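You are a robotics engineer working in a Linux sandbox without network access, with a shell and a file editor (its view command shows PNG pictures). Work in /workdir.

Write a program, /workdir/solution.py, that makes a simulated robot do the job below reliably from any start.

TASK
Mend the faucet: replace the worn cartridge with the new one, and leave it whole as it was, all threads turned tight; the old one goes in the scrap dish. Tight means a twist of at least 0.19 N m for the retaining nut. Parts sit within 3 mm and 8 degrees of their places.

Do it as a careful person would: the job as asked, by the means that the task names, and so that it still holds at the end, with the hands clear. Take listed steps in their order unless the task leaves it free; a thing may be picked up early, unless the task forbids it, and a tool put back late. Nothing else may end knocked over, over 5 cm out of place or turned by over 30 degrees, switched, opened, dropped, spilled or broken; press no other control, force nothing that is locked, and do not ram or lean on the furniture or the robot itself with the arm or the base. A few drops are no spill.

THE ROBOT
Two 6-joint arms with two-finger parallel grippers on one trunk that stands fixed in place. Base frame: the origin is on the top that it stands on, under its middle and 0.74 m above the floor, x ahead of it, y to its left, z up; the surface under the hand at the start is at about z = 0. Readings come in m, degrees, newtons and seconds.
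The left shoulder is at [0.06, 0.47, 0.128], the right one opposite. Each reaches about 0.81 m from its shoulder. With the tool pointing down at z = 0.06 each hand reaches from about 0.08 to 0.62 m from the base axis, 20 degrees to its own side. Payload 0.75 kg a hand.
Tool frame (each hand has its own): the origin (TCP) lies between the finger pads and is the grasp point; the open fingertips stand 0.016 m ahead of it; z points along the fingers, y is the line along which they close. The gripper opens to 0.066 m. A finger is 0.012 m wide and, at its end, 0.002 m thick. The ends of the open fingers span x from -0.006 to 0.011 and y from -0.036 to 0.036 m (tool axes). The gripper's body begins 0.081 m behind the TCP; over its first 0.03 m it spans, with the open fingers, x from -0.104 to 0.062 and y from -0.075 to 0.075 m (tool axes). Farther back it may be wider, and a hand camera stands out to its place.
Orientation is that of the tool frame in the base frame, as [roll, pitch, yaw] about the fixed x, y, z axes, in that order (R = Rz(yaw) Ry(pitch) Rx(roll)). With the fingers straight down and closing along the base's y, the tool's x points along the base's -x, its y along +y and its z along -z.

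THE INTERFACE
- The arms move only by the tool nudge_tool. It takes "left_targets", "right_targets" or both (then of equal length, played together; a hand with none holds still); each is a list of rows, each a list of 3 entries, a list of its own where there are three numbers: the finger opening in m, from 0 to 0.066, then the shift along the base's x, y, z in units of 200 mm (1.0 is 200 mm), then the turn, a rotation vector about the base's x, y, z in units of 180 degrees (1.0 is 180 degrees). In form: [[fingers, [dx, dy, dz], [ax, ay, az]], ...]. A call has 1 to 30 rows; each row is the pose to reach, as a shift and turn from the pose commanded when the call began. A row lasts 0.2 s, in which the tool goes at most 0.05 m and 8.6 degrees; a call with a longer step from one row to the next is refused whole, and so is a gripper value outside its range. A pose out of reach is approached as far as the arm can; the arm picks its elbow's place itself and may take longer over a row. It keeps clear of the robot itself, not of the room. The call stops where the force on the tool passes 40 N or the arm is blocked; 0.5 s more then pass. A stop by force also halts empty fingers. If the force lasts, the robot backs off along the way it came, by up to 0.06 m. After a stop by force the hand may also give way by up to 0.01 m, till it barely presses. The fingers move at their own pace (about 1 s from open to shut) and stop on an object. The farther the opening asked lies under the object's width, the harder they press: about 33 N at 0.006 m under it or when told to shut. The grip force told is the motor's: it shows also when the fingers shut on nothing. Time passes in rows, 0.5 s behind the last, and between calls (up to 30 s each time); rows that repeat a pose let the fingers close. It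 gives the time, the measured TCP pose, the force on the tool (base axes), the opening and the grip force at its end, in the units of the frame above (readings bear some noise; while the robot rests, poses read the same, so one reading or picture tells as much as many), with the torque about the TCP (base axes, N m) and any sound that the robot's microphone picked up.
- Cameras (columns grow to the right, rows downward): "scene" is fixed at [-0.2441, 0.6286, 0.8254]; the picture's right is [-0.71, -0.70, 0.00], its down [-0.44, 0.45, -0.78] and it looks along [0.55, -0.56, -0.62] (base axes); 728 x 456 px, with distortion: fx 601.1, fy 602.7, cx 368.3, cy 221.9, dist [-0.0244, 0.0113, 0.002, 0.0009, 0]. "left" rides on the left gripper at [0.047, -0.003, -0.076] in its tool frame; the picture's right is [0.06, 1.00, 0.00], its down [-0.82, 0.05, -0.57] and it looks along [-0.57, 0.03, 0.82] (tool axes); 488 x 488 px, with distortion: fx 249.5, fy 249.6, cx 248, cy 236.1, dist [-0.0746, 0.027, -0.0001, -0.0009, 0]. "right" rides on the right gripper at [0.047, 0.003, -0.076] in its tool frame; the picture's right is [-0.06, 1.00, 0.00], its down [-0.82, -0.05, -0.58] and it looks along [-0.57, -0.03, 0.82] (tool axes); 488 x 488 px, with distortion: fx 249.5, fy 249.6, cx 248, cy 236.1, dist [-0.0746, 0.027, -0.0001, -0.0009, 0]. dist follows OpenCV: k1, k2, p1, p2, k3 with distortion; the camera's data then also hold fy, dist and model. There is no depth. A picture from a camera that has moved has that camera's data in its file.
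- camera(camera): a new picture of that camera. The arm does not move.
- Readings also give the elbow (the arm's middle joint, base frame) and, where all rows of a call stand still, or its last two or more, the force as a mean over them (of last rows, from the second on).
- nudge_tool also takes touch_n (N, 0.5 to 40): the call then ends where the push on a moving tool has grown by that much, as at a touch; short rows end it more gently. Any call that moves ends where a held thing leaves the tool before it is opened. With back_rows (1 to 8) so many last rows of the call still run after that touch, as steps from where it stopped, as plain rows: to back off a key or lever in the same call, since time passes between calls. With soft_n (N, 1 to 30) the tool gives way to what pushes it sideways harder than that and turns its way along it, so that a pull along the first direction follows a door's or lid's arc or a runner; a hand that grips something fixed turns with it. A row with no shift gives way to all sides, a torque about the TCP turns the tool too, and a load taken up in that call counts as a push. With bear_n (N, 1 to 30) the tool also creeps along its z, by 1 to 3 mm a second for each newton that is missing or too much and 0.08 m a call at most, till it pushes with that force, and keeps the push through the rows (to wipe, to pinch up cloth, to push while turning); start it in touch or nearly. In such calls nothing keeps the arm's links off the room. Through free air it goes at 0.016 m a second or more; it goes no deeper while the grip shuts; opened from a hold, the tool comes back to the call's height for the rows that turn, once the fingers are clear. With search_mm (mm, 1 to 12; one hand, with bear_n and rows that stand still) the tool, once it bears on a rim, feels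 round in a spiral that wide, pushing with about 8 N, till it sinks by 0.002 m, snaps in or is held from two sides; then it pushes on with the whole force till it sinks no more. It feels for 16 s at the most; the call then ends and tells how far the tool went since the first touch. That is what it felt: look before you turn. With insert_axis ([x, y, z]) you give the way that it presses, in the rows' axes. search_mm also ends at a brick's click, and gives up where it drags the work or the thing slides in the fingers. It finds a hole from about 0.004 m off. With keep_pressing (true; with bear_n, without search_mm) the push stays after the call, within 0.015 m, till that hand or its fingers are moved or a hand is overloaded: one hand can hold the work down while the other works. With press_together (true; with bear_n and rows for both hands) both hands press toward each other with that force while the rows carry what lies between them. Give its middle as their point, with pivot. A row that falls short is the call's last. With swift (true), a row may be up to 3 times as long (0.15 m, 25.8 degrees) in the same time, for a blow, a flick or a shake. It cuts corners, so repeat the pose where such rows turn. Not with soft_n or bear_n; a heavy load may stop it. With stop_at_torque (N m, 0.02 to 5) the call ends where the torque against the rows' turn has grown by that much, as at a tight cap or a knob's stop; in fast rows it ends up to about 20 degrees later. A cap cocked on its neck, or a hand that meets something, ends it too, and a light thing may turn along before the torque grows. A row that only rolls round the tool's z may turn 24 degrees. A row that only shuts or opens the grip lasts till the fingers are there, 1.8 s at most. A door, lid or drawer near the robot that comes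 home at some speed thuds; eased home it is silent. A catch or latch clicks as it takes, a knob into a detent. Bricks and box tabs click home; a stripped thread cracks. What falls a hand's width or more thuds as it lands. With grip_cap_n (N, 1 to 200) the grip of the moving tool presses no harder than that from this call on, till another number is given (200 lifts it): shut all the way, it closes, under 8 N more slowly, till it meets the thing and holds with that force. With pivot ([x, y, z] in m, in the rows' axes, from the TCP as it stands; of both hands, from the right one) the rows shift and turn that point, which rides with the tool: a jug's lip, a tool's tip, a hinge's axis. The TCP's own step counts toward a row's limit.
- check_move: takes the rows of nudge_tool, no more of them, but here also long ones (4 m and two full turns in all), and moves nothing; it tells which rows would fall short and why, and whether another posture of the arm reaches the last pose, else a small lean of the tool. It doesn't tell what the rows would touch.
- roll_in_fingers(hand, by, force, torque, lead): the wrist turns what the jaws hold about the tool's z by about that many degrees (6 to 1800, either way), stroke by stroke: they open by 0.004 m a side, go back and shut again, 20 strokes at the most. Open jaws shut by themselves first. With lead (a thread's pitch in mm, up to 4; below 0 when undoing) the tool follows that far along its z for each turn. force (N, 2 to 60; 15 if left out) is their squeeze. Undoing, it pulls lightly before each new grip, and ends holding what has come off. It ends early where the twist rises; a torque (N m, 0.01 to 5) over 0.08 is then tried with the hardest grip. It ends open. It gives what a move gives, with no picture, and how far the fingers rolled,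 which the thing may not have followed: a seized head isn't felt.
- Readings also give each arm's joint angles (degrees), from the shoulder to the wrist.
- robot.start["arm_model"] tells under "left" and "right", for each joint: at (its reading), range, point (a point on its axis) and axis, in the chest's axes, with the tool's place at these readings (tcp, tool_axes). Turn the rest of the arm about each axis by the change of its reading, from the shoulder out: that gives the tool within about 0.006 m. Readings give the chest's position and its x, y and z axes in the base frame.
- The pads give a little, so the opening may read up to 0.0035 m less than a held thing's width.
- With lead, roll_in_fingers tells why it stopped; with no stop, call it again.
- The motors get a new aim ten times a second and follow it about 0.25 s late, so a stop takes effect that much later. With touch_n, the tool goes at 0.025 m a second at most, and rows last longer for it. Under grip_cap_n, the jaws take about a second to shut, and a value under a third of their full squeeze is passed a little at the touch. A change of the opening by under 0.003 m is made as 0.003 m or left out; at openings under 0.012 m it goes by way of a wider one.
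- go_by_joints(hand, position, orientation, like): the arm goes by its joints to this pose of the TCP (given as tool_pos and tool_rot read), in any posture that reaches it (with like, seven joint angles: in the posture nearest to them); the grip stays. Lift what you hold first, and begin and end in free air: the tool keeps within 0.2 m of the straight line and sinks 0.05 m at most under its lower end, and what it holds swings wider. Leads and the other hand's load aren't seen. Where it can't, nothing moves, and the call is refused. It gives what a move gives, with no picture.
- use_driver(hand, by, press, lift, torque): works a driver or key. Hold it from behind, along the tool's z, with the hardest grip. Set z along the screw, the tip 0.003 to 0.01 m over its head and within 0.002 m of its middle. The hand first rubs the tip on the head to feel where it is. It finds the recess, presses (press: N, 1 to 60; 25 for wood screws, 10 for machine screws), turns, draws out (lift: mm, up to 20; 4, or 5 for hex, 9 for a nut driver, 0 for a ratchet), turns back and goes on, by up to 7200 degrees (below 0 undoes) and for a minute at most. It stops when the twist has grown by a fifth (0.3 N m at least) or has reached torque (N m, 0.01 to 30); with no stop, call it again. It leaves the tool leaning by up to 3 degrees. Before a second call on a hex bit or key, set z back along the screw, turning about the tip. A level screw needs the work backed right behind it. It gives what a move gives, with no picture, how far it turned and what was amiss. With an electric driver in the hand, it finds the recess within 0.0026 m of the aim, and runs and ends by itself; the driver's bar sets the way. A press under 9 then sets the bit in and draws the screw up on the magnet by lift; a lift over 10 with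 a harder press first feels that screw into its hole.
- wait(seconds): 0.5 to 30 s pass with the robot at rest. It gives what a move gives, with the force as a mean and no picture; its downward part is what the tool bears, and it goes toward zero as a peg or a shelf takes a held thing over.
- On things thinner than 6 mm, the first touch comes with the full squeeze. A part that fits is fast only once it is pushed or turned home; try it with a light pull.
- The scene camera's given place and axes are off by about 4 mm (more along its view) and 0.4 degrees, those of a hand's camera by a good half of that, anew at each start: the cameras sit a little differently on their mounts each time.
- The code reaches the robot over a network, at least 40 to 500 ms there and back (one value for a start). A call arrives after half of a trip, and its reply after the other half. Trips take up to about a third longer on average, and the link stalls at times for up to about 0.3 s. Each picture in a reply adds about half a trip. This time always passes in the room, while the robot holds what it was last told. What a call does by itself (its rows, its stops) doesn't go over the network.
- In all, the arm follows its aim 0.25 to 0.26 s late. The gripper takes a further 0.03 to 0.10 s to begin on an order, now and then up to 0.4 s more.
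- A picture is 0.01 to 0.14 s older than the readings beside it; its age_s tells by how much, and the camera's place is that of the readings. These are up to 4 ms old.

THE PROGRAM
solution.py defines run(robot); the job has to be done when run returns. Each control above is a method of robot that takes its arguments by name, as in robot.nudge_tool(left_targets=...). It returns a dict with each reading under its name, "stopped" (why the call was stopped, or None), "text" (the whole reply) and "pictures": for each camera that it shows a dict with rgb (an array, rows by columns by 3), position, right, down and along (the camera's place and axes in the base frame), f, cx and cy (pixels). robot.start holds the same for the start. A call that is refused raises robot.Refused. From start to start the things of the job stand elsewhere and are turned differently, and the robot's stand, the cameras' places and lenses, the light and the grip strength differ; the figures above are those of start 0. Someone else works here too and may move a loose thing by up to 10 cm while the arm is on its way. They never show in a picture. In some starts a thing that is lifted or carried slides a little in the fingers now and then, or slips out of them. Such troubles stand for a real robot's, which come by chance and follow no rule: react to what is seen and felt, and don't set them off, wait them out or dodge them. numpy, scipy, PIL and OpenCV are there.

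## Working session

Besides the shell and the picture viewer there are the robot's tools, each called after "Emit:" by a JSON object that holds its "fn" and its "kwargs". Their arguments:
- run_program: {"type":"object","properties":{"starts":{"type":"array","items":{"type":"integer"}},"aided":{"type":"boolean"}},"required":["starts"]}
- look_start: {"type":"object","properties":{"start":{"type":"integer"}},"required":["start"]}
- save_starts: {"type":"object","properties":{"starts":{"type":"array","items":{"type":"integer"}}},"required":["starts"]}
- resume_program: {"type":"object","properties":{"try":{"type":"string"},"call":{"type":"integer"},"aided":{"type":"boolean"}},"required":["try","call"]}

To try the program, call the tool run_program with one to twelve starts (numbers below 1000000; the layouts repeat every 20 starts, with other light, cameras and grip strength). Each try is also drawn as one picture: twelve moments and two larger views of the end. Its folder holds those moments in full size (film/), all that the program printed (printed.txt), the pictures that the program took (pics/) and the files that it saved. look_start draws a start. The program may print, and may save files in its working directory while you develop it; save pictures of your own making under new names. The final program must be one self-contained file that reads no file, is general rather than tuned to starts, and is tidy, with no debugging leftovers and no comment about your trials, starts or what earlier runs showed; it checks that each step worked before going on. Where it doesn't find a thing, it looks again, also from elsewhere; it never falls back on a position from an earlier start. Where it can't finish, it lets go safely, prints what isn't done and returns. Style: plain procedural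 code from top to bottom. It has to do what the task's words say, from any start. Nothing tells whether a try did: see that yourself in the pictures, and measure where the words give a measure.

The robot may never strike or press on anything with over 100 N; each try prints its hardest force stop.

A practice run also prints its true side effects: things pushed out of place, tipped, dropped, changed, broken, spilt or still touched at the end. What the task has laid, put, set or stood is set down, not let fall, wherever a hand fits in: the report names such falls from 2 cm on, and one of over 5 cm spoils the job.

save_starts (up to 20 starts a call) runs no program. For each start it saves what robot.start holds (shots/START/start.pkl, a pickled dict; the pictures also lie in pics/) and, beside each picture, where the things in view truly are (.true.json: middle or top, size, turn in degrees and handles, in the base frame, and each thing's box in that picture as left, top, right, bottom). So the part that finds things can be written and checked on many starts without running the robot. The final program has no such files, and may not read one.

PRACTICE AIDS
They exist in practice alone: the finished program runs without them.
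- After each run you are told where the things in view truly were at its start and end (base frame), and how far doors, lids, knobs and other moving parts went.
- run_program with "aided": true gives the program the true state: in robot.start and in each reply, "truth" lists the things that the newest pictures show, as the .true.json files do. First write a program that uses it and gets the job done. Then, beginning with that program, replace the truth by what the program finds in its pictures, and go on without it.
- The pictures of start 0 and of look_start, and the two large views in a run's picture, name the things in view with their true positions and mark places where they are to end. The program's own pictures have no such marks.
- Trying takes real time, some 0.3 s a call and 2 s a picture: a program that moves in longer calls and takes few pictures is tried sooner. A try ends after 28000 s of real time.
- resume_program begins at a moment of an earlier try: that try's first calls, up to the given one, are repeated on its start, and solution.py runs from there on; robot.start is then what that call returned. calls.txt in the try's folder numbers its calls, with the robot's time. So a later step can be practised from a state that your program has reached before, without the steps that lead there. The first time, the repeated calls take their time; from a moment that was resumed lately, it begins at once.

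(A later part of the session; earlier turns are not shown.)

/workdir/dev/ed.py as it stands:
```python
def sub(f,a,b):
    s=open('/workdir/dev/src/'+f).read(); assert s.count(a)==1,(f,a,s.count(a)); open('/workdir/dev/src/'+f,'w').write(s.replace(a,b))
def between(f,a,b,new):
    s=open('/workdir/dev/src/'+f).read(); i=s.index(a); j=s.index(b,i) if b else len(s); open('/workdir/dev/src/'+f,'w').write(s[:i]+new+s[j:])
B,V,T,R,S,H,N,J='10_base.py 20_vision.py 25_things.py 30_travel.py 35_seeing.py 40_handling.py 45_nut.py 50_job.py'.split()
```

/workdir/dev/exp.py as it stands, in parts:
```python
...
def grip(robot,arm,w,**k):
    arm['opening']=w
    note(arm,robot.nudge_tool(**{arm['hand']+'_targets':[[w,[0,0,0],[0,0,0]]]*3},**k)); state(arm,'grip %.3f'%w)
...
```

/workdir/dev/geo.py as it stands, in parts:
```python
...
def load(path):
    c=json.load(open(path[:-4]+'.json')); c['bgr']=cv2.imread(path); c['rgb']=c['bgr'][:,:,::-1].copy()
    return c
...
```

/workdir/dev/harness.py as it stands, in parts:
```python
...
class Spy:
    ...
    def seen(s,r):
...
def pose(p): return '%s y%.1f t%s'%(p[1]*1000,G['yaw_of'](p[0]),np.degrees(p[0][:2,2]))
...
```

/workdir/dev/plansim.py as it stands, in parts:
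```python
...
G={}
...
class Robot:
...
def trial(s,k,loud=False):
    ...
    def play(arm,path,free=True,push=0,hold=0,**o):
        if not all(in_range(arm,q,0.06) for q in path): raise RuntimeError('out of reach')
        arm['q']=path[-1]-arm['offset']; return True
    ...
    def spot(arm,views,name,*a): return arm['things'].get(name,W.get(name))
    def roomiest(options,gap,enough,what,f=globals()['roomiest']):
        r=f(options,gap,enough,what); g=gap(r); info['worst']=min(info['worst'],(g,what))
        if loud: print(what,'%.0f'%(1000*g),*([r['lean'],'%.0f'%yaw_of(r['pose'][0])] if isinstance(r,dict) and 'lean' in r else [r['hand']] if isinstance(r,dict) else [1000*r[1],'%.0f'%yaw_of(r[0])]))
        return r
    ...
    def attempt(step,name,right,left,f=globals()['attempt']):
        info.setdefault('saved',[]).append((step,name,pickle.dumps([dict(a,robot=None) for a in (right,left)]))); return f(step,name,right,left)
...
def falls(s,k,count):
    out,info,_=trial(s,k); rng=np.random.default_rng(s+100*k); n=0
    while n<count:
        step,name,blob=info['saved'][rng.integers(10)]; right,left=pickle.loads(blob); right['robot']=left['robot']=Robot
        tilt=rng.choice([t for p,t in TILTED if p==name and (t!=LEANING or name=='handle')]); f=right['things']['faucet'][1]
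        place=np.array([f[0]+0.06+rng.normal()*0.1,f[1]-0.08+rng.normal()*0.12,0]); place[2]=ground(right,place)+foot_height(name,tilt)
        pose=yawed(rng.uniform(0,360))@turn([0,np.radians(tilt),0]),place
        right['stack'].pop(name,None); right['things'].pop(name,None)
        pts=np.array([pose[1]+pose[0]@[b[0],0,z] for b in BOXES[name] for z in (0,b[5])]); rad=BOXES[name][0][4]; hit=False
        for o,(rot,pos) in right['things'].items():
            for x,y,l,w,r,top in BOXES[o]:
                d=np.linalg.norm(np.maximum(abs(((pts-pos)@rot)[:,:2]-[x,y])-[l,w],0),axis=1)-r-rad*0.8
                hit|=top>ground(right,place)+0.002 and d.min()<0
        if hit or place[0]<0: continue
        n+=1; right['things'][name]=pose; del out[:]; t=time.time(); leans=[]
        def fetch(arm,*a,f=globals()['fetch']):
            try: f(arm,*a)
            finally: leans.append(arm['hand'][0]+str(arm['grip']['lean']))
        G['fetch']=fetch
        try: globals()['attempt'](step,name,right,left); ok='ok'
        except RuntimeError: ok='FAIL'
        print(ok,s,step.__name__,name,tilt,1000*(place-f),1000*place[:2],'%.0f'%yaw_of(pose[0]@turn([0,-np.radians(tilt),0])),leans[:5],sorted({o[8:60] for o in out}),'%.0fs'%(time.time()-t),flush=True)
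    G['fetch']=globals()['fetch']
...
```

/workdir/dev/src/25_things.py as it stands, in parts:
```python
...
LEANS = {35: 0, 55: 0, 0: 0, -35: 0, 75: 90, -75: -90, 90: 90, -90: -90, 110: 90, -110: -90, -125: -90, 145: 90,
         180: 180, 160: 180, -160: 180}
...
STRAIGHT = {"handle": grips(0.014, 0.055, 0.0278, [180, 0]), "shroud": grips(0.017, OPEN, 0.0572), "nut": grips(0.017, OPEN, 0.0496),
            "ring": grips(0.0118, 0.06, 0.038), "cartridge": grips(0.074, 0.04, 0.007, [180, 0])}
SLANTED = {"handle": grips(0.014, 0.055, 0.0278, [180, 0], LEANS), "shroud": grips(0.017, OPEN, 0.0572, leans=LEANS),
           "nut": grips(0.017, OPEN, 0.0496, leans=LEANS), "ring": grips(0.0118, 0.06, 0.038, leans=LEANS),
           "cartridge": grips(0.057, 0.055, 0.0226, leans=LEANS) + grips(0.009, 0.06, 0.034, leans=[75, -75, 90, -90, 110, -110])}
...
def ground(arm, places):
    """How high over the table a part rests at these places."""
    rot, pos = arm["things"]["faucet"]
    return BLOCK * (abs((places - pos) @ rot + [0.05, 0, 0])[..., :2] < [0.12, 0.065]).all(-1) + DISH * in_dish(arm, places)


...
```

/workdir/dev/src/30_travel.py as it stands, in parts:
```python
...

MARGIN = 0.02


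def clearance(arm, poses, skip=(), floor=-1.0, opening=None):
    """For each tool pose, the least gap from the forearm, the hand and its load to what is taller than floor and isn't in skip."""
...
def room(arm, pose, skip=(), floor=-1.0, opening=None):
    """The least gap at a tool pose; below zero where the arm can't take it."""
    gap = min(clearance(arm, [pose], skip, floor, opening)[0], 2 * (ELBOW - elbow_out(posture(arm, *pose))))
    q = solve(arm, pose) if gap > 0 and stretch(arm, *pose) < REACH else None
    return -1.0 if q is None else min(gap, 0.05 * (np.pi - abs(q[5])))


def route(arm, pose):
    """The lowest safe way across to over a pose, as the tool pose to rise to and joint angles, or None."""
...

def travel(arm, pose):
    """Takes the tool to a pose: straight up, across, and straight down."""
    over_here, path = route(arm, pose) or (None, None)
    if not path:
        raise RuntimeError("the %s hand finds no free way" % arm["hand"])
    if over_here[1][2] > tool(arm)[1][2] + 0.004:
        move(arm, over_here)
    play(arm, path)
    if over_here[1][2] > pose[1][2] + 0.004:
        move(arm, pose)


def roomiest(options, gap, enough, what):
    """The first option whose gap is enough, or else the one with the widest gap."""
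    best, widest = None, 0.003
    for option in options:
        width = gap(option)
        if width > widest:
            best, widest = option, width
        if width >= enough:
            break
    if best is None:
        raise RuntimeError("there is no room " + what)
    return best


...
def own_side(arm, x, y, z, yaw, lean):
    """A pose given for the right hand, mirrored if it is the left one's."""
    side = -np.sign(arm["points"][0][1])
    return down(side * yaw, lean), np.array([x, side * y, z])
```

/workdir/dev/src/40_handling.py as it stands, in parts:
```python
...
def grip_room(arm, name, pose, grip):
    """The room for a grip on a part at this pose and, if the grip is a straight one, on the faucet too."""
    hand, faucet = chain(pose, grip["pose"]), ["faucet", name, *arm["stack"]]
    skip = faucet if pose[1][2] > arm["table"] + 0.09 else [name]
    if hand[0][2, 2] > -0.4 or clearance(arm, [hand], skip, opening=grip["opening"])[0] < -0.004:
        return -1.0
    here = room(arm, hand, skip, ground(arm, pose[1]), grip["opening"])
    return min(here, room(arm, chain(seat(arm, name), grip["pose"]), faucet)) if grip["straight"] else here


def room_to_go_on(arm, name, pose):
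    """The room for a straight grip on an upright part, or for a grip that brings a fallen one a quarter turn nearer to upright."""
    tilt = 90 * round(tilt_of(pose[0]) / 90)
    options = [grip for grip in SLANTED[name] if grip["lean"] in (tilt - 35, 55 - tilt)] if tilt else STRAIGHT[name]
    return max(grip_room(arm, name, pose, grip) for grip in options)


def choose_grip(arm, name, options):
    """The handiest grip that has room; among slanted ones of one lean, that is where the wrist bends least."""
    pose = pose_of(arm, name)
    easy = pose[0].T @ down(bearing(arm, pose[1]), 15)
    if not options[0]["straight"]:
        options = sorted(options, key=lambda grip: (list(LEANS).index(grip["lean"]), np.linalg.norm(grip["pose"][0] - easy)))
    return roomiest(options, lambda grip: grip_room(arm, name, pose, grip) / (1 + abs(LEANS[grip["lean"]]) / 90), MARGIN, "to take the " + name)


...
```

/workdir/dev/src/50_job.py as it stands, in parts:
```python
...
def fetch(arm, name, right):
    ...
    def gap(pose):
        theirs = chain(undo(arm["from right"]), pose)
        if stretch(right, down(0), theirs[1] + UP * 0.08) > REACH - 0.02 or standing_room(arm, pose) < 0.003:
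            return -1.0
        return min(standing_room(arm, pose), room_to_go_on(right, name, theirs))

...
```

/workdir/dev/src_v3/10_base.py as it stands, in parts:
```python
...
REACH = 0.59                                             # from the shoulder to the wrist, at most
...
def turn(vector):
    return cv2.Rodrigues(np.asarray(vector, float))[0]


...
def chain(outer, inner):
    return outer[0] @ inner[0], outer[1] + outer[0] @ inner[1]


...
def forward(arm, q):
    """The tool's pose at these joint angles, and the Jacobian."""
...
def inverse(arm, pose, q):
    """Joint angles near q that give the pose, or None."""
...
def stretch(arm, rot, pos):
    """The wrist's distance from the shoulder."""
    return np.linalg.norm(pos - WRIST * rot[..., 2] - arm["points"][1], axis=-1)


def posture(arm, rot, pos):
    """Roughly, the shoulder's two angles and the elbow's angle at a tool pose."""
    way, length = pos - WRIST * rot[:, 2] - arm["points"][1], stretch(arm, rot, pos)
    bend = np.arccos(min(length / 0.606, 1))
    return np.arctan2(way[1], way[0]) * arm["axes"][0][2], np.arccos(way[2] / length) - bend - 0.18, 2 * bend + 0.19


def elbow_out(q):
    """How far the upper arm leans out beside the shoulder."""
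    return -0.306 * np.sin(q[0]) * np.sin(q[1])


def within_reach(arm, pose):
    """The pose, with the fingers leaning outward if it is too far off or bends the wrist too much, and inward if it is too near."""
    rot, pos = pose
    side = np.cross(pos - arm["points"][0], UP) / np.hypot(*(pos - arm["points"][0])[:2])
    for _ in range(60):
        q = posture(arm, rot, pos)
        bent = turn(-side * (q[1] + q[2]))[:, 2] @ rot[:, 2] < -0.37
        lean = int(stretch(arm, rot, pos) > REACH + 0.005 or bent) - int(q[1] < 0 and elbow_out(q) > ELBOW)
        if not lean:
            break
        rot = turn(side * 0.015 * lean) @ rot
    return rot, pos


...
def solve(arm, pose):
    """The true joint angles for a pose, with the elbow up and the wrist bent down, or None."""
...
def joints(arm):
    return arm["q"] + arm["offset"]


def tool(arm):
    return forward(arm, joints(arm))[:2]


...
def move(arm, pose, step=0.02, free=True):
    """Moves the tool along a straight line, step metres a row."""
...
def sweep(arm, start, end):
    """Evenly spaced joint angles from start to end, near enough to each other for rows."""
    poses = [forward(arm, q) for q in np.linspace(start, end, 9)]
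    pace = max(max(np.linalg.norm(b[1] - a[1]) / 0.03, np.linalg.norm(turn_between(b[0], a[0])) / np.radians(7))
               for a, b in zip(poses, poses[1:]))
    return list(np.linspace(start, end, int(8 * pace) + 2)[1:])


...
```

```bash
cd /workdir/dev; python - <<'EOF'
from ed import *
sub(J,'room_to_go_on(right, name, theirs))','room_to_go_on(dict(right, held=None), name, theirs))')
s=open('plansim.py').read()
s=s.replace("        print(ok,s,step","""        if ok=='FAIL' and not leans:
            a=right; best=[]
            for g in SLANTED[name]+STRAIGHT[name]:
                h=chain(pose,g['pose'])
                if h[0][2,2]<-0.4 and stretch(a,*h)<REACH and solve(a,h) is not None and clearance(a,[h],set(a['things'])-{'table'}|set(a['stack']),opening=g['opening'])[0]>-0.004:
                    c={o:clearance(a,[h],{*a['things'],*a['stack']}-{o},ground(a,pose[1]),g['opening'])[0] for o in {*a['things'],*a['stack']}-{name}}; o=min(c,key=c.get); best.append((round(1000*c[o]),o,g['lean'],round(1000*elbow_out(posture(a,*h)))))
            leans=sorted(best)[-1:]
        pickle.dump((step.__name__,name,pose,blob),open('/tmp/fall_%d_%d.pkl'%(s,n),'wb'))
        print(ok,s,n,step""")
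open('plansim.py','w').write(s)
EOF
export OMP_NUM_THREADS=1 OPENBLAS_NUM_THREADS=1; (timeout 570 python plansim.py falls 0 6 > f0.txt 2>&1 &  timeout 570 python plansim.py falls 1 6 > f1.txt 2>&1; wait); cat f0.txt f1.txt | cut -c1-3 | sort | uniq -c; grep -hv "^ok" f0.txt f1.txt; grep -h "^ok" f0.txt f1.txt | grep -v "\[\] [0-9]*s"
```

```text
     39 FAI
     81 ok 
FAIL 0 6 put_on handle 0 [ 65. 160.   0.] [272.  83.] -169 ['l35', 'l35', 'l35', 'l35', 'l35'] ['the left hand finds no free way.'] 1s
FAIL 2 5 put_on cartridge 90 [-113. -261.   18.] [  37. -325.] 73 ['r75', 'r90', 'r90', 'r90', 'r90'] [] 59s
FAIL 4 1 put_on nut 180 [ 43. 120.  33.] [219. 133.] 29 ['l-125', 'r55', 'r55', 'r55', 'r55'] ['the right hand finds no free way.'] 7s
FAIL 6 3 put_on nut 90 [57. 86. 56.] [208.   5.] 67 [(-3, 'faucet', -125, -122)] ['there is no room to take the nut.'] 1s
FAIL 6 4 scrap cartridge 90 [  96. -183.   18.] [ 247. -265.] -149 [(-4, 'dish', 75, 40)] ['there is no room to take the cartridge.'] 1s
FAIL 6 5 take_off ring 0 [45. 50. 30.] [196. -31.] 99 [(0, 'faucet', 55, -150)] ['there is no room to take the ring.'] 1s
FAIL 8 5 take_off nut 0 [  86. -277.    4.] [ 270. -332.] 102 [(-4, 'dish', 0, 16)] ['there is no room to take the nut.'] 1s
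FAIL 8 6 take_off handle 0 [ 216. -184.    0.] [ 400. -239.] -48 [(-16, 'card', 55, -44)] ['there is no room to take the handle.'] 0s
FAIL 10 2 take_off nut 90 [-127. -131.   26.] [ 114. -233.] -142 [(1, 'handle', -110, 0)] ['there is no room to take the nut.'] 1s
FAIL 10 3 put_on nut 180 [  34. -160.   33.] [ 275. -262.] 53 ['r-160', 'r160', 'r145'] ['the right hand finds no free way.'] 31s
FAIL 10 5 take_off nut 90 [-159. -233.   26.] [  81. -336.] 162 [(0, 'robot', 55, -36)] ['there is no room to take the nut.'] 1s
FAIL 10 6 put_on cartridge 90 [   9. -103.   18.] [ 250. -205.] 23 [(-10, 'faucet', 90, -37)] ['there is no room to take the cartridge.'] 1s
FAIL 12 3 scrap cartridge 90 [-131.  -62.   18.] [ 167. -156.] 150 ['r-75', 'r55', 'r55', 'r55', 'r55'] ['the right hand finds no free way.'] 8s
FAIL 14 6 take_off nut 90 [57. 22. 56.] [303. -97.] -63 ['r55', 'r55', 'r55', 'r55', 'r55'] ['the right hand finds no free way.'] 1s
FAIL 16 3 put_on nut 0 [-109.   62.    0.] [ 79. -25.] -71 [(-5, 'faucet', 35, -187)] ['there is no room to take the nut.'] 1s
FAIL 18 3 put_on shroud 0 [  37. -169.    0.] [ 189. -264.] -108 [(0, 'handle', 0, 28)] ['there is no room to take the shroud.'] 1s
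FAIL 18 6 put_on nut 180 [-69. 102.  64.] [83.  7.] 175 [(-8, 'robot', 180, -151)] ['there is no room to take the nut.'] 1s
FAIL 1 3 put_on handle 0 [ 81. -54.   0.] [ 317. -182.] 42 [(-13, 'faucet', 0, -67)] ['there is no room to take the handle.'] 0s
FAIL 1 4 scrap cartridge 90 [ 22. 165.  18.] [258.  37.] -30 ['l90', 'l90', 'l90', 'l90', 'l90'] ['there is no room to put the cartridge down.'] 27s
FAIL 1 5 scrap cartridge 90 [ -63. -162.   18.] [ 173. -290.] 94 [(-13, 'shroud', 110, 71)] ['there is no room to take the cartridge.'] 1s
FAIL 3 1 take_off handle 0 [  38. -322.    0.] [ 292. -343.] 58 [(-4, 'dish', 35, -63)] ['there is no room to take the handle.'] 0s
FAIL 3 2 scrap cartridge 90 [36. 35. 48.] [290.  14.] 105 [(-9, 'faucet', -125, -189)] ['there is no room to take the cartridge.'] 1s
FAIL 3 5 put_on handle 0 [ 162. -195.    0.] [ 416. -216.] -61 [(-1, 'dish', 35, -130)] ['there is no room to take the handle.'] 0s
FAIL 5 2 take_off shroud 0 [101.  20.   0.] [319. -99.] 82 [(1, 'card', 0, -116)] ['there is no room to take the shroud.'] 1s
FAIL 5 4 put_on handle 0 [  37. -111.    0.] [ 255. -229.] 31 [(-10, 'faucet', 35, 24)] ['there is no room to take the handle.'] 0s
FAIL 5 5 put_on shroud 180 [ 134. -212.   34.] [ 352. -331.] 144 ['r-125', 'r-125', 'r-125', 'r-125', 'r-125'] ['the right hand finds no free way.'] 2s
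FAIL 5 6 take_off shroud 180 [144.  21.  34.] [362. -98.] 80 ['r0', 'r0', 'r0', 'r0', 'r0'] ['there is no room to take the shroud.'] 1s
FAIL 9 2 take_off nut 180 [  51. -126.   33.] [ 210. -235.] -105 ['r-160', 'r180', 'r180', 'r180', 'r180'] [] 21s
FAIL 11 1 put_on nut 180 [-125.  108.   64.] [115.  -4.] -176 [(-6, 'faucet', 180, -143)] ['there is no room to take the nut.'] 1s
FAIL 11 5 take_off handle 0 [ -24. -288.    0.] [ 216. -400.] 6 [(-1, 'dish', 0, 43)] ['there is no room to take the handle.'] 0s
FAIL 13 6 take_off nut 0 [ -21. -121.    0.] [ 169. -136.] 27 [(1, 'shroud', 0, -57)] ['there is no room to take the nut.'] 1s
FAIL 15 1 put_on ring 0 [ 162. -151.    0.] [ 301. -282.] -56 [(-1, 'card', 35, -19)] ['there is no room to take the ring.'] 1s
FAIL 15 3 take_off ring 0 [ 123. -101.    0.] [ 263. -232.] 168 [(-3, 'dish', 35, -33)] ['there is no room to take the ring.'] 1s
FAIL 15 4 put_on ring 0 [ 39. -61.  30.] [ 179. -191.] 152 [(-3, 'faucet', 0, -3)] ['there is no room to take the ring.'] 1s
FAIL 15 5 scrap cartridge 90 [132.  49.  18.] [272. -82.] -99 [(-15, 'card', 55, -27)] ['there is no room to take the cartridge.'] 1s
FAIL 15 6 put_on nut 180 [ -81. -110.   33.] [  59. -240.] 72 ['r145', 'r-110', 'r55', 'r55', 'r55'] ['the right hand finds no free way.', 'there is no room to put the nut down.'] 12s
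FAIL 17 4 take_off nut 180 [  39. -354.   37.] [ 255. -341.] 129 ['r0', 'r0', 'r0', 'r0', 'r0'] ['there is no room to take the nut.'] 3s
FAIL 19 2 put_on shroud 90 [-39. -42.  60.] [ 224. -187.] -30 [(2, 'faucet', -125, -26)] ['there is no room to take the shroud.'] 1s
FAIL 19 4 put_on handle 0 [ -38. -180.    0.] [ 224. -326.] -89 [(-5, 'scrap', 35, -49)] ['there is no room to take the handle.'] 0s
ok 4 2 scrap cartridge 90 [  59. -155.   18.] [ 236. -141.] 63 ['l-75', 'l-75', 'l55', 'l35'] ['the left hand finds no free way.', 'there is no room to put the cartridge down.'] 15s
ok 6 2 put_on ring 0 [  78. -209.    0.] [ 229. -290.] -62 [] ['the right hand finds no free way.'] 2s
```

```bash
cd /workdir/dev; python - <<'EOF'
from ed import *
sub(R,'MARGIN = 0.02\n','''MARGIN = 0.02        # the gap that is kept where there is room for it
TIGHT = -0.005       # the least gap there may be; the balls are by that much bigger than the hand
''')
sub(R,'''    """The least gap at a tool pose; below zero where the arm can't take it."""''','''    """The least gap at a tool pose; -1 where the arm can't take the pose."""''')
sub(R,'if gap > 0 and stretch','if gap > TIGHT and stretch')
sub(R,'best, widest = None, 0.003','best, widest = None, TIGHT')
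sub(H,'opening=grip["opening"])[0] < -0.004:','opening=grip["opening"])[0] < TIGHT:')
sub(H,'lambda grip: grip_room(arm, name, pose, grip) / (1 + abs(LEANS[grip["lean"]]) / 90), MARGIN,','lambda grip: (grip_room(arm, name, pose, grip) - TIGHT) / 4 ** abs(LEANS[grip["lean"]] / 90) + TIGHT,\n                    MARGIN,')
EOF
cat > t9.py <<'EOF'
import plansim as P
from plansim import *
def case(s,n,loud=True):
    out,info,_=trial(s,0); step,name,pose,blob=pickle.load(open('/tmp/fall_%d_%d.pkl'%(s,n),'rb')); right,left=pickle.loads(blob); right['robot']=left['robot']=Robot
    right['stack'].pop(name,None); right['things'][name]=pose; seen=[]
    def rt(arm,pose,f=route):
        r=f(arm,pose)
        if r is None and not seen:
            seen.append(1); here=tool(arm); print(' no route',arm['hand'],arm['held'],'from',np.degrees(joints(arm)),here[1]*1000,'to',pose[1]*1000,pose[0][:,2]*100,'gaps',clearance(arm,[here,pose])*1000)
            for h in max(here[1][2],pose[1][2])+np.array([0,.015,.03,.06,.1]):
                a,b=[within_reach(arm,(rot,np.r_[pos[:2],h])) for rot,pos in (here,pose)]; st,e=inverse(arm,a,joints(arm)),solve(arm,b)
                print('   ',round(h,3),None if st is None else np.degrees(st),None if e is None else np.degrees(e),None if e is None or st is None else 1000*clearance(arm,[forward(arm,q)[:2] for q in sweep(arm,st,e)]).min(), None if e is not None else np.degrees(inverse(arm,b,solve(arm,pose) if solve(arm,pose) is not None else joints(arm))))
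        return r
    G['route']=rt; del out[:]
    try: attempt(G[step],name,right,left); print(s,n,'ok',out)
    except RuntimeError: print(s,n,'FAIL',set(out))
    G['route']=route
for a in sys.argv[1:]: case(*map(int,a.split('_')))
EOF
export OMP_NUM_THREADS=1 OPENBLAS_NUM_THREADS=1; python t9.py 0_6 4_1 10_3 12_3 14_6 5_5 15_6 4_2 6_2
```

```text
 no route left None from [ 12. -21. 101.   0. 100.  12.] [300. 420. 280.] to [276.  83.  77.] [-56. -11. -82.] gaps [100.  35.]
    0.28 [ 12. -21. 101.   0. 100.  12.] None None [  48.   28.   46.   34.  119. -109.]
    0.295 [ 12. -20.  98.   0. 102.  12.] None None [  48.   28.   44.   35.  119. -109.]
    0.31 [ 12. -20.  94.   0. 105.  12.] None None [  47.   27.   41.   36.  119. -109.]
    0.34 [ 12. -18.  87.   0. 111.  12.] None None [  47.   26.   37.   37.  119. -109.]
    0.38 [ 12. -19.  80.   0. 112.  12.] [  46.   23.   34.   39.  115. -111.] 108.0341255010771 None
0 6 FAIL {'Mishap: the left hand finds no free way.'}
 no route right None from [ 12. -21. 101.   0. 100.  12.] [ 300. -420.  280.] to [290. -98.  97.] [  1.  70. -71.] gaps [100.  22.]
    0.28 [ 12. -21. 101.   0. 100.  12.] None None [ 45.  -7.  99.  35.  57. 170.]
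    0.295 [ 12. -20.  98.   0. 102.  12.] None None [ 45.  -7.  96.  34.  60. 172.]
    0.31 [ 12. -20.  94.   0. 105.  12.] None None [ 45.  -7.  93.  33.  62. 174.]
    0.34 [ 12. -18.  87.   0. 111.  12.] None None [ 45.  -6.  86.  32.  67. 178.]
    0.38 [ 12. -19.  80.   0. 112.  12.] None None [ 45.  -4.  77.  30.  74. 182.]
4 1 FAIL {'Mishap: the right hand finds no free way.'}
 no route right nut from [  1.  11. 120.  46.  26. 109.] [ 497. -402.   51.] to [  88. -303.   59.] [-78. -24. -57.] gaps [30.  9.]
    0.059 [  1.  10. 119.  44.  27. 111.] [  49.    9.  135.   26.   87. -162.] -30.0 None
    0.074 [  1.   8. 118.  40.  29. 115.] [  49.    6.  134.   26.   90. -160.] -30.0 None
    0.089 [  1.   6. 117.  37.  31. 119.] [  49.    4.  133.   26.   93. -159.] -29.02326843062908 None
    0.119 [  1.   3. 115.  32.  36. 124.] [  49.   -1.  131.   26.   99. -156.] -23.532167452350052 None
    0.159 [  1.   0. 110.  28.  43. 130.] [  49.   -6.  128.   27.  107. -152.] -10.860010211750827 None
10 3 FAIL {'Mishap: the right hand finds no free way.'}
 no route right None from [ -4.   0. 109.   9.  59. -37.] [ 449. -468.  139.] to [ 447. -469.  140.] [ 50.  28. -82.] gaps [48. 32.]
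    0.14 [ -4.   0. 109.   9.  59. -37.] [-11.  -7. 123.  34.  41. 119.] -16.771151372742764 None
    0.155 [ -4.  -1. 107.   9.  62. -36.] [-11.  -8. 121.  32.  44. 121.] -17.05558628346293 None
    0.17 [ -4.  -1. 104.   9.  65. -36.] [-11. -10. 119.  31.  46. 124.] -17.30896573761198 None
    0.2 [ -4.  -2. 100.   9.  70. -35.] [-11. -11. 115.  28.  51. 127.] -17.740181978758596 None
    0.24 [ -4.  -3.  93.   8.  78. -34.] [-11. -12. 108.  26.  58. 132.] -18.200651140516612 None
12 3 FAIL {'Mishap: the right hand finds no free way.'}
 no route right None from [ 49.  -7. 129.   0.  57. 120.] [ 240. -260.   72.] to [ 316. -113.  128.] [-89.  20. -41.] gaps [22.  6.]
    0.128 [ 49. -12. 123.   0.  69. 120.] [ 36.  44.  64.  50. 117. 125.] -8.15028189653434 None
    0.143 [ 49. -13. 121.   0.  72. 120.] None None [ 36.  43.  63.  51. 118. 126.]
    0.158 [ 49. -14. 119.   0.  75. 120.] None None [ 36.  42.  61.  52. 119. 128.]
    0.188 [ 49. -15. 114.   0.  81. 120.] None None [ 36.  41.  58.  54. 122. 133.]
    0.228 [ 49. -16. 107.   0.  89. 120.] None None [ 36.  40.  52.  58. 126. 140.]
14 6 FAIL {'Mishap: the right hand finds no free way.'}
 no route right None from [66.  5. 84. -0. 91. 57.] [ 218. -119.  227.] to [ 356. -333.  106.] [-66.  48. -57.] gaps [29. 26.]
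    0.227 [66.  5. 84. -0. 91. 57.] None None [   5.   15.   87.   38.  119. -132.]
    0.242 [66.  5. 81. -0. 94. 57.] None None [   5.   15.   84.   39.  121. -130.]
    0.257 [66.  5. 78. -0. 97. 57.] None None [   5.   14.   82.   40.  123. -128.]
    0.287 [ 66.   6.  71.  -0. 103.  57.] None None [   5.   13.   78.   43.  126. -126.]
    0.327 [ 66.   9.  59.  -0. 112.  57.] None None [   4.   10.   72.   45.  127. -126.]
5 5 FAIL {'Mishap: the right hand finds no free way.'}
 no route right None from [ 18.  12. 102. -16.  78. -48.] [ 415. -414.   97.] to [ 413. -419.   97.] [ 19.  54. -82.] gaps [ 5. 15.]
    0.097 [ 18.  12. 102. -16.  78. -48.] [-10.   2. 121.  42.  58.  75.] -30.0 None
    0.112 [ 18.  11. 100. -16.  81. -49.] [-10.   1. 120.  41.  61.  78.] -30.0 None
    0.127 [ 18.  10.  99. -16.  84. -50.] [-10.  -1. 118.  40.  63.  80.] -30.0 None
    0.157 [ 18.   9.  95. -16.  89. -51.] [-10.  -3. 115.  38.  68.  84.] -30.0 None
    0.197 [ 18.   7.  89. -16.  96. -53.] [-10.  -6. 109.  36.  74.  89.] -30.0 None
15 6 FAIL {'Mishap: the right hand finds no free way.', 'Mishap: there is no room to put the nut down.'}
 no route left cartridge from [113. -12. 140. -39.  65. -58.] [ 81. 233.  83.] to [355. -80.  90.] [ 82.  -2. -57.] gaps [49. 30.]
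    0.09 [113. -13. 140. -38.  66. -59.] [ 76.  50.  53. -57.  70.  93.] -30.0 None
    0.105 [113. -15. 138. -37.  69. -62.] [ 76.  50.  52. -57.  72.  91.] -30.0 None
    0.12 [113. -17. 136. -36.  72. -64.] [ 76.  49.  50. -56.  73.  89.] -30.0 None
    0.15 [112. -17. 130. -33.  80. -73.] [ 76.  48.  46. -55.  76.  85.] -30.0 None
    0.19 [110. -17. 121. -30.  90. -82.] [ 76.  48.  39. -53.  80.  78.] -30.0 None
4 2 ok ['Mishap: there is no room to put the cartridge down.', 'Mishap: there is no room to put the cartridge down.', 'Mishap: the left hand finds no free way.', 'Mishap: the left hand finds no free way.']
 no route right ring from [  47.   -9.  137.   -0.   52. -131.] [ 229. -290.   48.] to [123. -53. 229.] [   0.    0. -100.] gaps [20. -4.]
    0.229 [  47.  -21.  111.   -0.   90. -131.] [ 81.  12.  74.  -0.  94. -54.] -4.097297251392518 None
    0.244 [  47.  -21.  109.   -0.   93. -131.] [ 81.  13.  71.  -0.  97. -54.] -4.097297392116027 None
    0.259 [  47.  -21.  106.   -0.   95. -131.] [ 81.  13.  67.  -0. 100. -54.] -4.097297587344354 None
    0.289 [  47.  -20.   99.   -0.  101. -131.] [ 81.  15.  59.  -0. 107. -54.] -4.097298297254345 None
    0.329 [  47.  -18.   89.   -0.  109. -131.] [ 81.  16.  49.  -0. 112. -54.] -6.636625823080236 None
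6 2 ok ['Mishap: the right hand finds no free way.']
```

```bash
cd /workdir/dev; python - <<'EOF'
from ed import *
sub(B,'''        bent = turn(-side * (q[1] + q[2]))[:, 2] @ rot[:, 2] < -0.37
''','''        forearm = turn(arm["axes"][0] * q[0]) @ [np.sin(q[1] + q[2]), 0, np.cos(q[1] + q[2])]
''')
sub(B,'> REACH + 0.005 or bent)','> REACH + 0.005 or forearm @ rot[:, 2] < -0.37)')
between(R,'def travel','def roomiest','''def travel(arm, pose):
    """Takes the tool to a pose: straight up, across, and straight down; by way of an open place if there is no direct way."""
    stops = (own_side(arm, 0.3, y, z, 30, 0) for z in (0.16, 0.22, 0.28) for y in (-0.25, -0.4))
    detours = ([stop] for stop in stops if room(arm, stop) > MARGIN and route(arm, stop)
               and route(dict(arm, q=solve(arm, stop) - arm["offset"]), pose))
    for goal in ([] if route(arm, pose) else next(detours, [])) + [pose]:
        over_here, path = route(arm, goal) or (None, None)
        if not path:
            raise RuntimeError("the %s hand finds no free way" % arm["hand"])
        if over_here[1][2] > tool(arm)[1][2] + 0.004:
            move(arm, over_here)
        play(arm, path)
        if over_here[1][2] > goal[1][2] + 0.004:
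            move(arm, goal)


''')
EOF
export OMP_NUM_THREADS=1 OPENBLAS_NUM_THREADS=1; sed -i "s/if r is None and not seen:/if r is None and not seen and len(sys.argv)<5:/" t9.py; python t9.py 0_6 4_1 10_3 12_3 14_6 5_5 15_6 4_2 6_2 1_4 2_5 9_2
```

```text
0 6 ok []
4 1 ok []
10 3 ok []
12 3 ok []
14 6 ok []
5 5 ok []
15 6 ok ['Mishap: there is no room to put the nut down.']
4 2 ok ['Mishap: there is no room to put the cartridge down.', 'Mishap: there is no room to put the cartridge down.']
6 2 ok ['Mishap: the right hand finds no free way.']
1 4 ok []
2 5 ok []
9 2 ok []
```

```bash
cd /workdir/dev; export OMP_NUM_THREADS=1 OPENBLAS_NUM_THREADS=1; (timeout 575 python plansim.py falls 0 6 > f0.txt 2>&1 &  timeout 575 python plansim.py falls 1 6 > f1.txt 2>&1; wait); cat f0.txt f1.txt | cut -c1-3 | sort | uniq -c; grep -hv "^ok" f0.txt f1.txt; grep -h "^ok" f0.txt f1.txt | grep -v "\[\] [0-9]*s"
```

```text
     11 FAI
    109 ok 
FAIL 6 3 put_on nut 90 [57. 86. 56.] [208.   5.] 67 [(-3, 'faucet', -125, -122)] ['there is no room to take the nut.'] 1s
FAIL 8 6 take_off handle 0 [ 216. -184.    0.] [ 400. -239.] -48 [(-16, 'card', 55, -44)] ['there is no room to take the handle.'] 0s
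FAIL 10 6 put_on cartridge 90 [   9. -103.   18.] [ 250. -205.] 23 [(-10, 'faucet', 90, -37)] ['there is no room to take the cartridge.'] 1s
FAIL 16 3 put_on nut 0 [-109.   62.    0.] [ 79. -25.] -71 [(-5, 'faucet', 35, -187)] ['there is no room to take the nut.'] 1s
FAIL 18 6 put_on nut 180 [-69. 102.  64.] [83.  7.] 175 [(-8, 'robot', 180, -151)] ['there is no room to take the nut.'] 1s
FAIL 1 3 put_on handle 0 [ 81. -54.   0.] [ 317. -182.] 42 [(-13, 'faucet', 0, -67)] ['there is no room to take the handle.'] 0s
FAIL 1 5 scrap cartridge 90 [ -63. -162.   18.] [ 173. -290.] 94 [(-13, 'shroud', 110, 71)] ['there is no room to take the cartridge.'] 1s
FAIL 5 4 put_on handle 0 [  37. -111.    0.] [ 255. -229.] 31 [(-10, 'faucet', 35, 24)] ['there is no room to take the handle.'] 0s
FAIL 11 1 put_on nut 180 [-125.  108.   64.] [115.  -4.] -176 [(-6, 'faucet', 180, -143)] ['there is no room to take the nut.'] 1s
FAIL 15 5 scrap cartridge 90 [132.  49.  18.] [272. -82.] -99 [(-15, 'card', 55, -27)] ['there is no room to take the cartridge.'] 1s
FAIL 19 2 put_on shroud 90 [-39. -42.  60.] [ 224. -187.] -30 [(2, 'faucet', -125, -26)] ['there is no room to take the shroud.'] 1s
ok 4 2 scrap cartridge 90 [  59. -155.   18.] [ 236. -141.] 63 ['l-75', 'l-75', 'l55'] ['there is no room to put the cartridge down.'] 12s
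ok 6 2 put_on ring 0 [  78. -209.    0.] [ 229. -290.] -62 [] ['the right hand finds no free way.'] 4s
ok 15 6 put_on nut 180 [ -81. -110.   33.] [  59. -240.] 72 ['r145', 'r-110', 'r55'] ['there is no room to put the nut down.'] 22s
```

Emit:
{"fn": "run_program", "kwargs": {"starts": [100,101,102,103,130,131], "aided": true}}

```text
start 100: the program ran to its end; ended at 641 s after 291 calls; force stops 0; side effects: none; picture: runs/039_start100/film.png
truly, at the start (base frame, m): faucet body middle [0.183, -0.034, 0.065], turned -61.0 degrees; new cartridge middle [0.241, 0.24, 0.042], turned -70.0 degrees; chrome shroud middle [0.207, -0.078, 0.143], turned -61.0 degrees; faucet handle middle [0.193, -0.053, 0.189], turned -61.0 degrees; worn cartridge middle [0.207, -0.078, 0.147], turned -61.0 degrees; scrap dish top [0.297, -0.31, 0.004], turned -110.0 degrees; scrap dish middle [0.297, -0.31, 0.014], turned -110.0 degrees; faucet leaflet middle [0.505, -0.005, 0.133], turned -93.0 degrees
truly, at the end (base frame, m): faucet body middle [0.183, -0.034, 0.065], turned -61.0 degrees; new cartridge middle [0.241, 0.24, 0.042], turned -70.0 degrees; chrome shroud middle [0.191, -0.19, 0.03], turned -4.0 degrees; retaining nut middle [0.207, -0.078, 0.14], turned -61.0 degrees; faucet handle middle [0.084, -0.164, 0.019], turned 20.0 degrees; worn cartridge middle [0.207, -0.078, 0.147], turned -61.0 degrees; scrap dish top [0.297, -0.31, 0.004], turned -110.0 degrees; scrap dish middle [0.297, -0.31, 0.014], turned -110.0 degrees
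[('shroud', 0.097, 'park'), ('nut', 0.079, 'park'), ('shroud', 0.149, 'mount')]
Mishap: the shroud slipped in the fingers.
Mishap: there is no room to take the shroud.
Mishap: there is no room to take the shroud.
Mishap: there is no room to take the shroud.
Mishap: the shroud isn't between the fingers.
Mishap: there is no room to take the shroud.
Mishap: there is no room to take the shroud.
Stopped, because the tries with the shroud keep failing. Not done: take the shroud off, take the nut off, take the ring off, put the worn cartridge in the dish, put the cartridge on, put the ring on, put the nut on, put the shroud on, put the handle on.
calls 291 real 1121 s
left over [('nut', 0.079, 'park'), ('shroud', 0.149, 'mount')]

start 101: the program ran to its end; ended at 2099 s after 795 calls; force stops 0; side effects: mixer worn was dropped, not set down; picture: runs/039_start101/film.png
truly, at the start (base frame, m): faucet body middle [0.2, -0.093, 0.065], turned -45.0 degrees; new cartridge middle [0.275, 0.202, 0.042], turned -104.0 degrees; chrome shroud middle [0.236, -0.128, 0.143], turned -45.0 degrees; faucet handle middle [0.215, -0.108, 0.189], turned -45.0 degrees; worn cartridge middle [0.236, -0.128, 0.147], turned -45.0 degrees; scrap dish top [0.263, -0.327, 0.004], turned -77.0 degrees; scrap dish middle [0.263, -0.327, 0.014], turned -77.0 degrees
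truly, at the end (base frame, m): faucet body middle [0.2, -0.093, 0.065], turned -45.0 degrees; new cartridge middle [0.264, -0.329, 0.046], turned -144.0 degrees; pressure ring middle [0.488, -0.446, 0.004], turned 118.0 degrees; chrome shroud middle [0.411, -0.304, 0.017], turned 86.0 degrees; retaining nut middle [0.411, -0.406, 0.017], turned 63.0 degrees; faucet handle middle [0.103, -0.23, 0.019], turned 16.0 degrees; worn cartridge middle [0.28, -0.276, 0.035], turned -50.0 degrees; scrap dish top [0.263, -0.328, 0.004], turned -77.0 degrees; scrap dish middle [0.263, -0.328, 0.014], turned -77.0 degrees
[('nut', 0.14, 'park'), ('ring', 0.094, 'park'), ('cartridge', 0.099, 'scrap')]
Mishap: the nut slipped in the fingers.
Mishap: the ring slipped in the fingers.
Mishap: the cartridge slipped in the fingers.
Mishap: the cartridge isn't between the fingers.
Mishap: the cartridge isn't found.
Mishap: there is no room to take the cartridge.
Mishap: the cartridge isn't between the fingers.
Mishap: the cartridge isn't between the fingers.
Mishap: there is no room to take the cartridge.
Mishap: the cartridge isn't between the fingers.
Stopped, because the tries with the cartridge keep failing. Not done: put the cartridge on, put the ring on, put the nut on, put the shroud on, put the handle on.
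calls 795 real 3444 s
left over []

start 102: the program ran to its end; ended at 931 s after 382 calls; force stops 0; side effects: none; picture: runs/039_start102/film.png
truly, at the start (base frame, m): faucet body middle [0.144, -0.015, 0.065], turned -83.0 degrees; new cartridge middle [0.242, 0.255, 0.042], turned -89.0 degrees; chrome shroud middle [0.15, -0.064, 0.143], turned -83.0 degrees; faucet handle middle [0.147, -0.036, 0.189], turned -83.0 degrees; worn cartridge middle [0.15, -0.064, 0.147], turned -83.0 degrees; scrap dish top [0.259, -0.313, 0.004], turned -73.0 degrees; scrap dish middle [0.259, -0.313, 0.014], turned -73.0 degrees
truly, at the end (base frame, m): faucet body middle [0.144, -0.015, 0.065], turned -83.0 degrees; new cartridge middle [0.242, 0.255, 0.042], turned -89.0 degrees; chrome shroud middle [0.449, -0.346, 0.03], turned -127.0 degrees; retaining nut middle [0.15, -0.064, 0.14], turned -83.0 degrees; faucet handle middle [0.123, -0.216, 0.019], turned -49.0 degrees; worn cartridge middle [0.15, -0.064, 0.147], turned -83.0 degrees; scrap dish top [0.259, -0.313, 0.004], turned -73.0 degrees; scrap dish middle [0.259, -0.313, 0.014], turned -73.0 degrees
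[('shroud', 0.106, 'park'), ('ring', 0.1, 'park'), ('nut', 0.135, 'mount')]
Mishap: the shroud slipped in the fingers.
Mishap: the shroud isn't between the fingers.
Mishap: there is no room to take the shroud.
Mishap: there is no room to take the shroud.
Mishap: the shroud isn't between the fingers.
Mishap: there is no room to take the shroud.
Mishap: there is no room to take the shroud.
Stopped, because the tries with the shroud keep failing. Not done: take the shroud off, take the nut off, take the ring off, put the worn cartridge in the dish, put the cartridge on, put the ring on, put the nut on, put the shroud on, put the handle on.
calls 382 real 1376 s
left over [('ring', 0.1, 'park'), ('nut', 0.135, 'mount')]

start 103: the program ran to its end; ended at 1052 s after 582 calls; force stops 0; side effects: none; picture: runs/039_start103/film.png
truly, at the start (base frame, m): faucet body middle [0.236, 0.026, 0.065], turned -69.0 degrees; new cartridge middle [0.349, 0.214, 0.042], turned -100.0 degrees; chrome shroud middle [0.253, -0.021, 0.143], turned -69.0 degrees; faucet handle middle [0.243, 0.006, 0.189], turned -69.0 degrees; worn cartridge middle [0.253, -0.021, 0.147], turned -69.0 degrees; scrap dish top [0.358, -0.317, 0.004], turned -75.0 degrees; scrap dish middle [0.358, -0.317, 0.014], turned -75.0 degrees; faucet leaflet middle [0.6, -0.022, 0.133], turned -91.0 degrees
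truly, at the end (base frame, m): faucet body middle [0.236, 0.026, 0.065], turned -69.0 degrees; new cartridge middle [0.253, -0.021, 0.147], turned -70.0 degrees; pressure ring middle [0.177, -0.247, 0.02], turned 96.0 degrees; chrome shroud middle [0.156, -0.16, 0.017], turned -168.0 degrees; retaining nut middle [0.358, -0.158, 0.017], turned -77.0 degrees; faucet handle middle [0.269, -0.185, 0.019], turned 118.0 degrees; worn cartridge middle [0.36, -0.319, 0.046], turned -153.0 degrees; scrap dish top [0.358, -0.317, 0.004], turned -75.0 degrees; scrap dish middle [0.358, -0.317, 0.014], turned -75.0 degrees
[('ring', 0.128, 'park'), ('cartridge', 0.059, 'mount'), ('ring', 0.131, 'mount')]
Mishap: the ring slipped in the fingers.
Mishap: the cartridge slipped in the fingers.
Mishap: the ring slipped in the fingers.
Mishap: the fingers don't shut on the ring.
Mishap: there is no room to take the ring.
Mishap: the fingers don't shut on the ring.
Mishap: the fingers don't shut on the ring.
Mishap: there is no room to take the ring.
Mishap: there is no room to take the ring.
Stopped, because the tries with the ring keep failing. Not done: put the ring on, put the nut on, put the shroud on, put the handle on.
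calls 582 real 919 s
left over []

start 130: the program ran to its end; ended at 1021 s after 540 calls; force stops 0; side effects: none; picture: runs/039_start130/film.png
truly, at the start (base frame, m): faucet body middle [0.214, -0.06, 0.065], turned -58.0 degrees; new cartridge middle [0.244, 0.16, 0.042], turned -89.0 degrees; chrome shroud middle [0.241, -0.103, 0.143], turned -58.0 degrees; faucet handle middle [0.225, -0.078, 0.189], turned -58.0 degrees; worn cartridge middle [0.241, -0.103, 0.147], turned -58.0 degrees; scrap dish top [0.261, -0.351, 0.004], turned -94.0 degrees; scrap dish middle [0.261, -0.351, 0.014], turned -94.0 degrees
truly, at the end (base frame, m): faucet body middle [0.214, -0.06, 0.065], turned -58.0 degrees; new cartridge middle [0.241, -0.103, 0.147], turned -58.0 degrees; chrome shroud middle [0.241, -0.103, 0.143], turned -110.0 degrees; faucet handle middle [0.226, -0.078, 0.189], turned -59.0 degrees; worn cartridge middle [0.26, -0.352, 0.046], turned -150.0 degrees; scrap dish top [0.261, -0.351, 0.004], turned -94.0 degrees; scrap dish middle [0.261, -0.351, 0.014], turned -94.0 degrees; faucet leaflet middle [0.499, -0.09, 0.133], turned -94.0 degrees
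[('nut', 0.194, 'park'), ('nut', 0.087, 'mount'), ('shroud', 0.1, 'mount')]
Mishap: the nut slipped in the fingers.
Mishap: the nut slipped in the fingers.
Mishap: the shroud slipped in the fingers.
The faucet is mended.
calls 540 real 670 s
left over []

start 131: the program ran to its end; ended at 994 s after 414 calls; force stops 0; side effects: mixer worn was dropped, not set down; picture: runs/039_start131/film.png
truly, at the start (base frame, m): faucet body middle [0.207, -0.074, 0.065], turned -49.0 degrees; new cartridge middle [0.283, 0.156, 0.042], turned -77.0 degrees; chrome shroud middle [0.24, -0.112, 0.143], turned -49.0 degrees; faucet handle middle [0.221, -0.09, 0.189], turned -49.0 degrees; scrap dish top [0.29, -0.37, 0.004], turned -73.0 degrees; scrap dish middle [0.29, -0.37, 0.014], turned -73.0 degrees
truly, at the end (base frame, m): faucet body middle [0.207, -0.074, 0.065], turned -49.0 degrees; new cartridge middle [0.283, 0.156, 0.042], turned -77.0 degrees; pressure ring middle [0.295, -0.241, 0.004], turned 103.0 degrees; chrome shroud middle [0.157, -0.281, 0.017], turned -63.0 degrees; retaining nut middle [0.456, -0.381, 0.017], turned -132.0 degrees; faucet handle middle [0.107, -0.209, 0.019], turned 14.0 degrees; worn cartridge middle [0.11, -0.172, 0.018], turned 113.0 degrees; scrap dish top [0.29, -0.37, 0.004], turned -73.0 degrees; scrap dish middle [0.29, -0.37, 0.014], turned -73.0 degrees; faucet leaflet middle [0.499, -0.075, 0.133], turned -88.0 degrees
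[('cartridge', 0.085, 'scrap'), ('nut', 0.052, 'mount'), ('handle', 0.197, 'mount')]
Mishap: the cartridge slipped in the fingers.
Mishap: the fingers don't shut on the cartridge.
Mishap: the cartridge isn't between the fingers.
Mishap: the cartridge isn't between the fingers.
Mishap: the fingers don't shut on the cartridge.
Mishap: the cartridge isn't between the fingers.
Mishap: the fingers don't shut on the cartridge.
Stopped, because the tries with the cartridge keep failing. Not done: put the worn cartridge in the dish, put the cartridge on, put the ring on, put the nut on, put the shroud on, put the handle on.
calls 414 real 1776 s
left over [('nut', 0.052, 'mount'), ('handle', 0.197, 'mount')]
```

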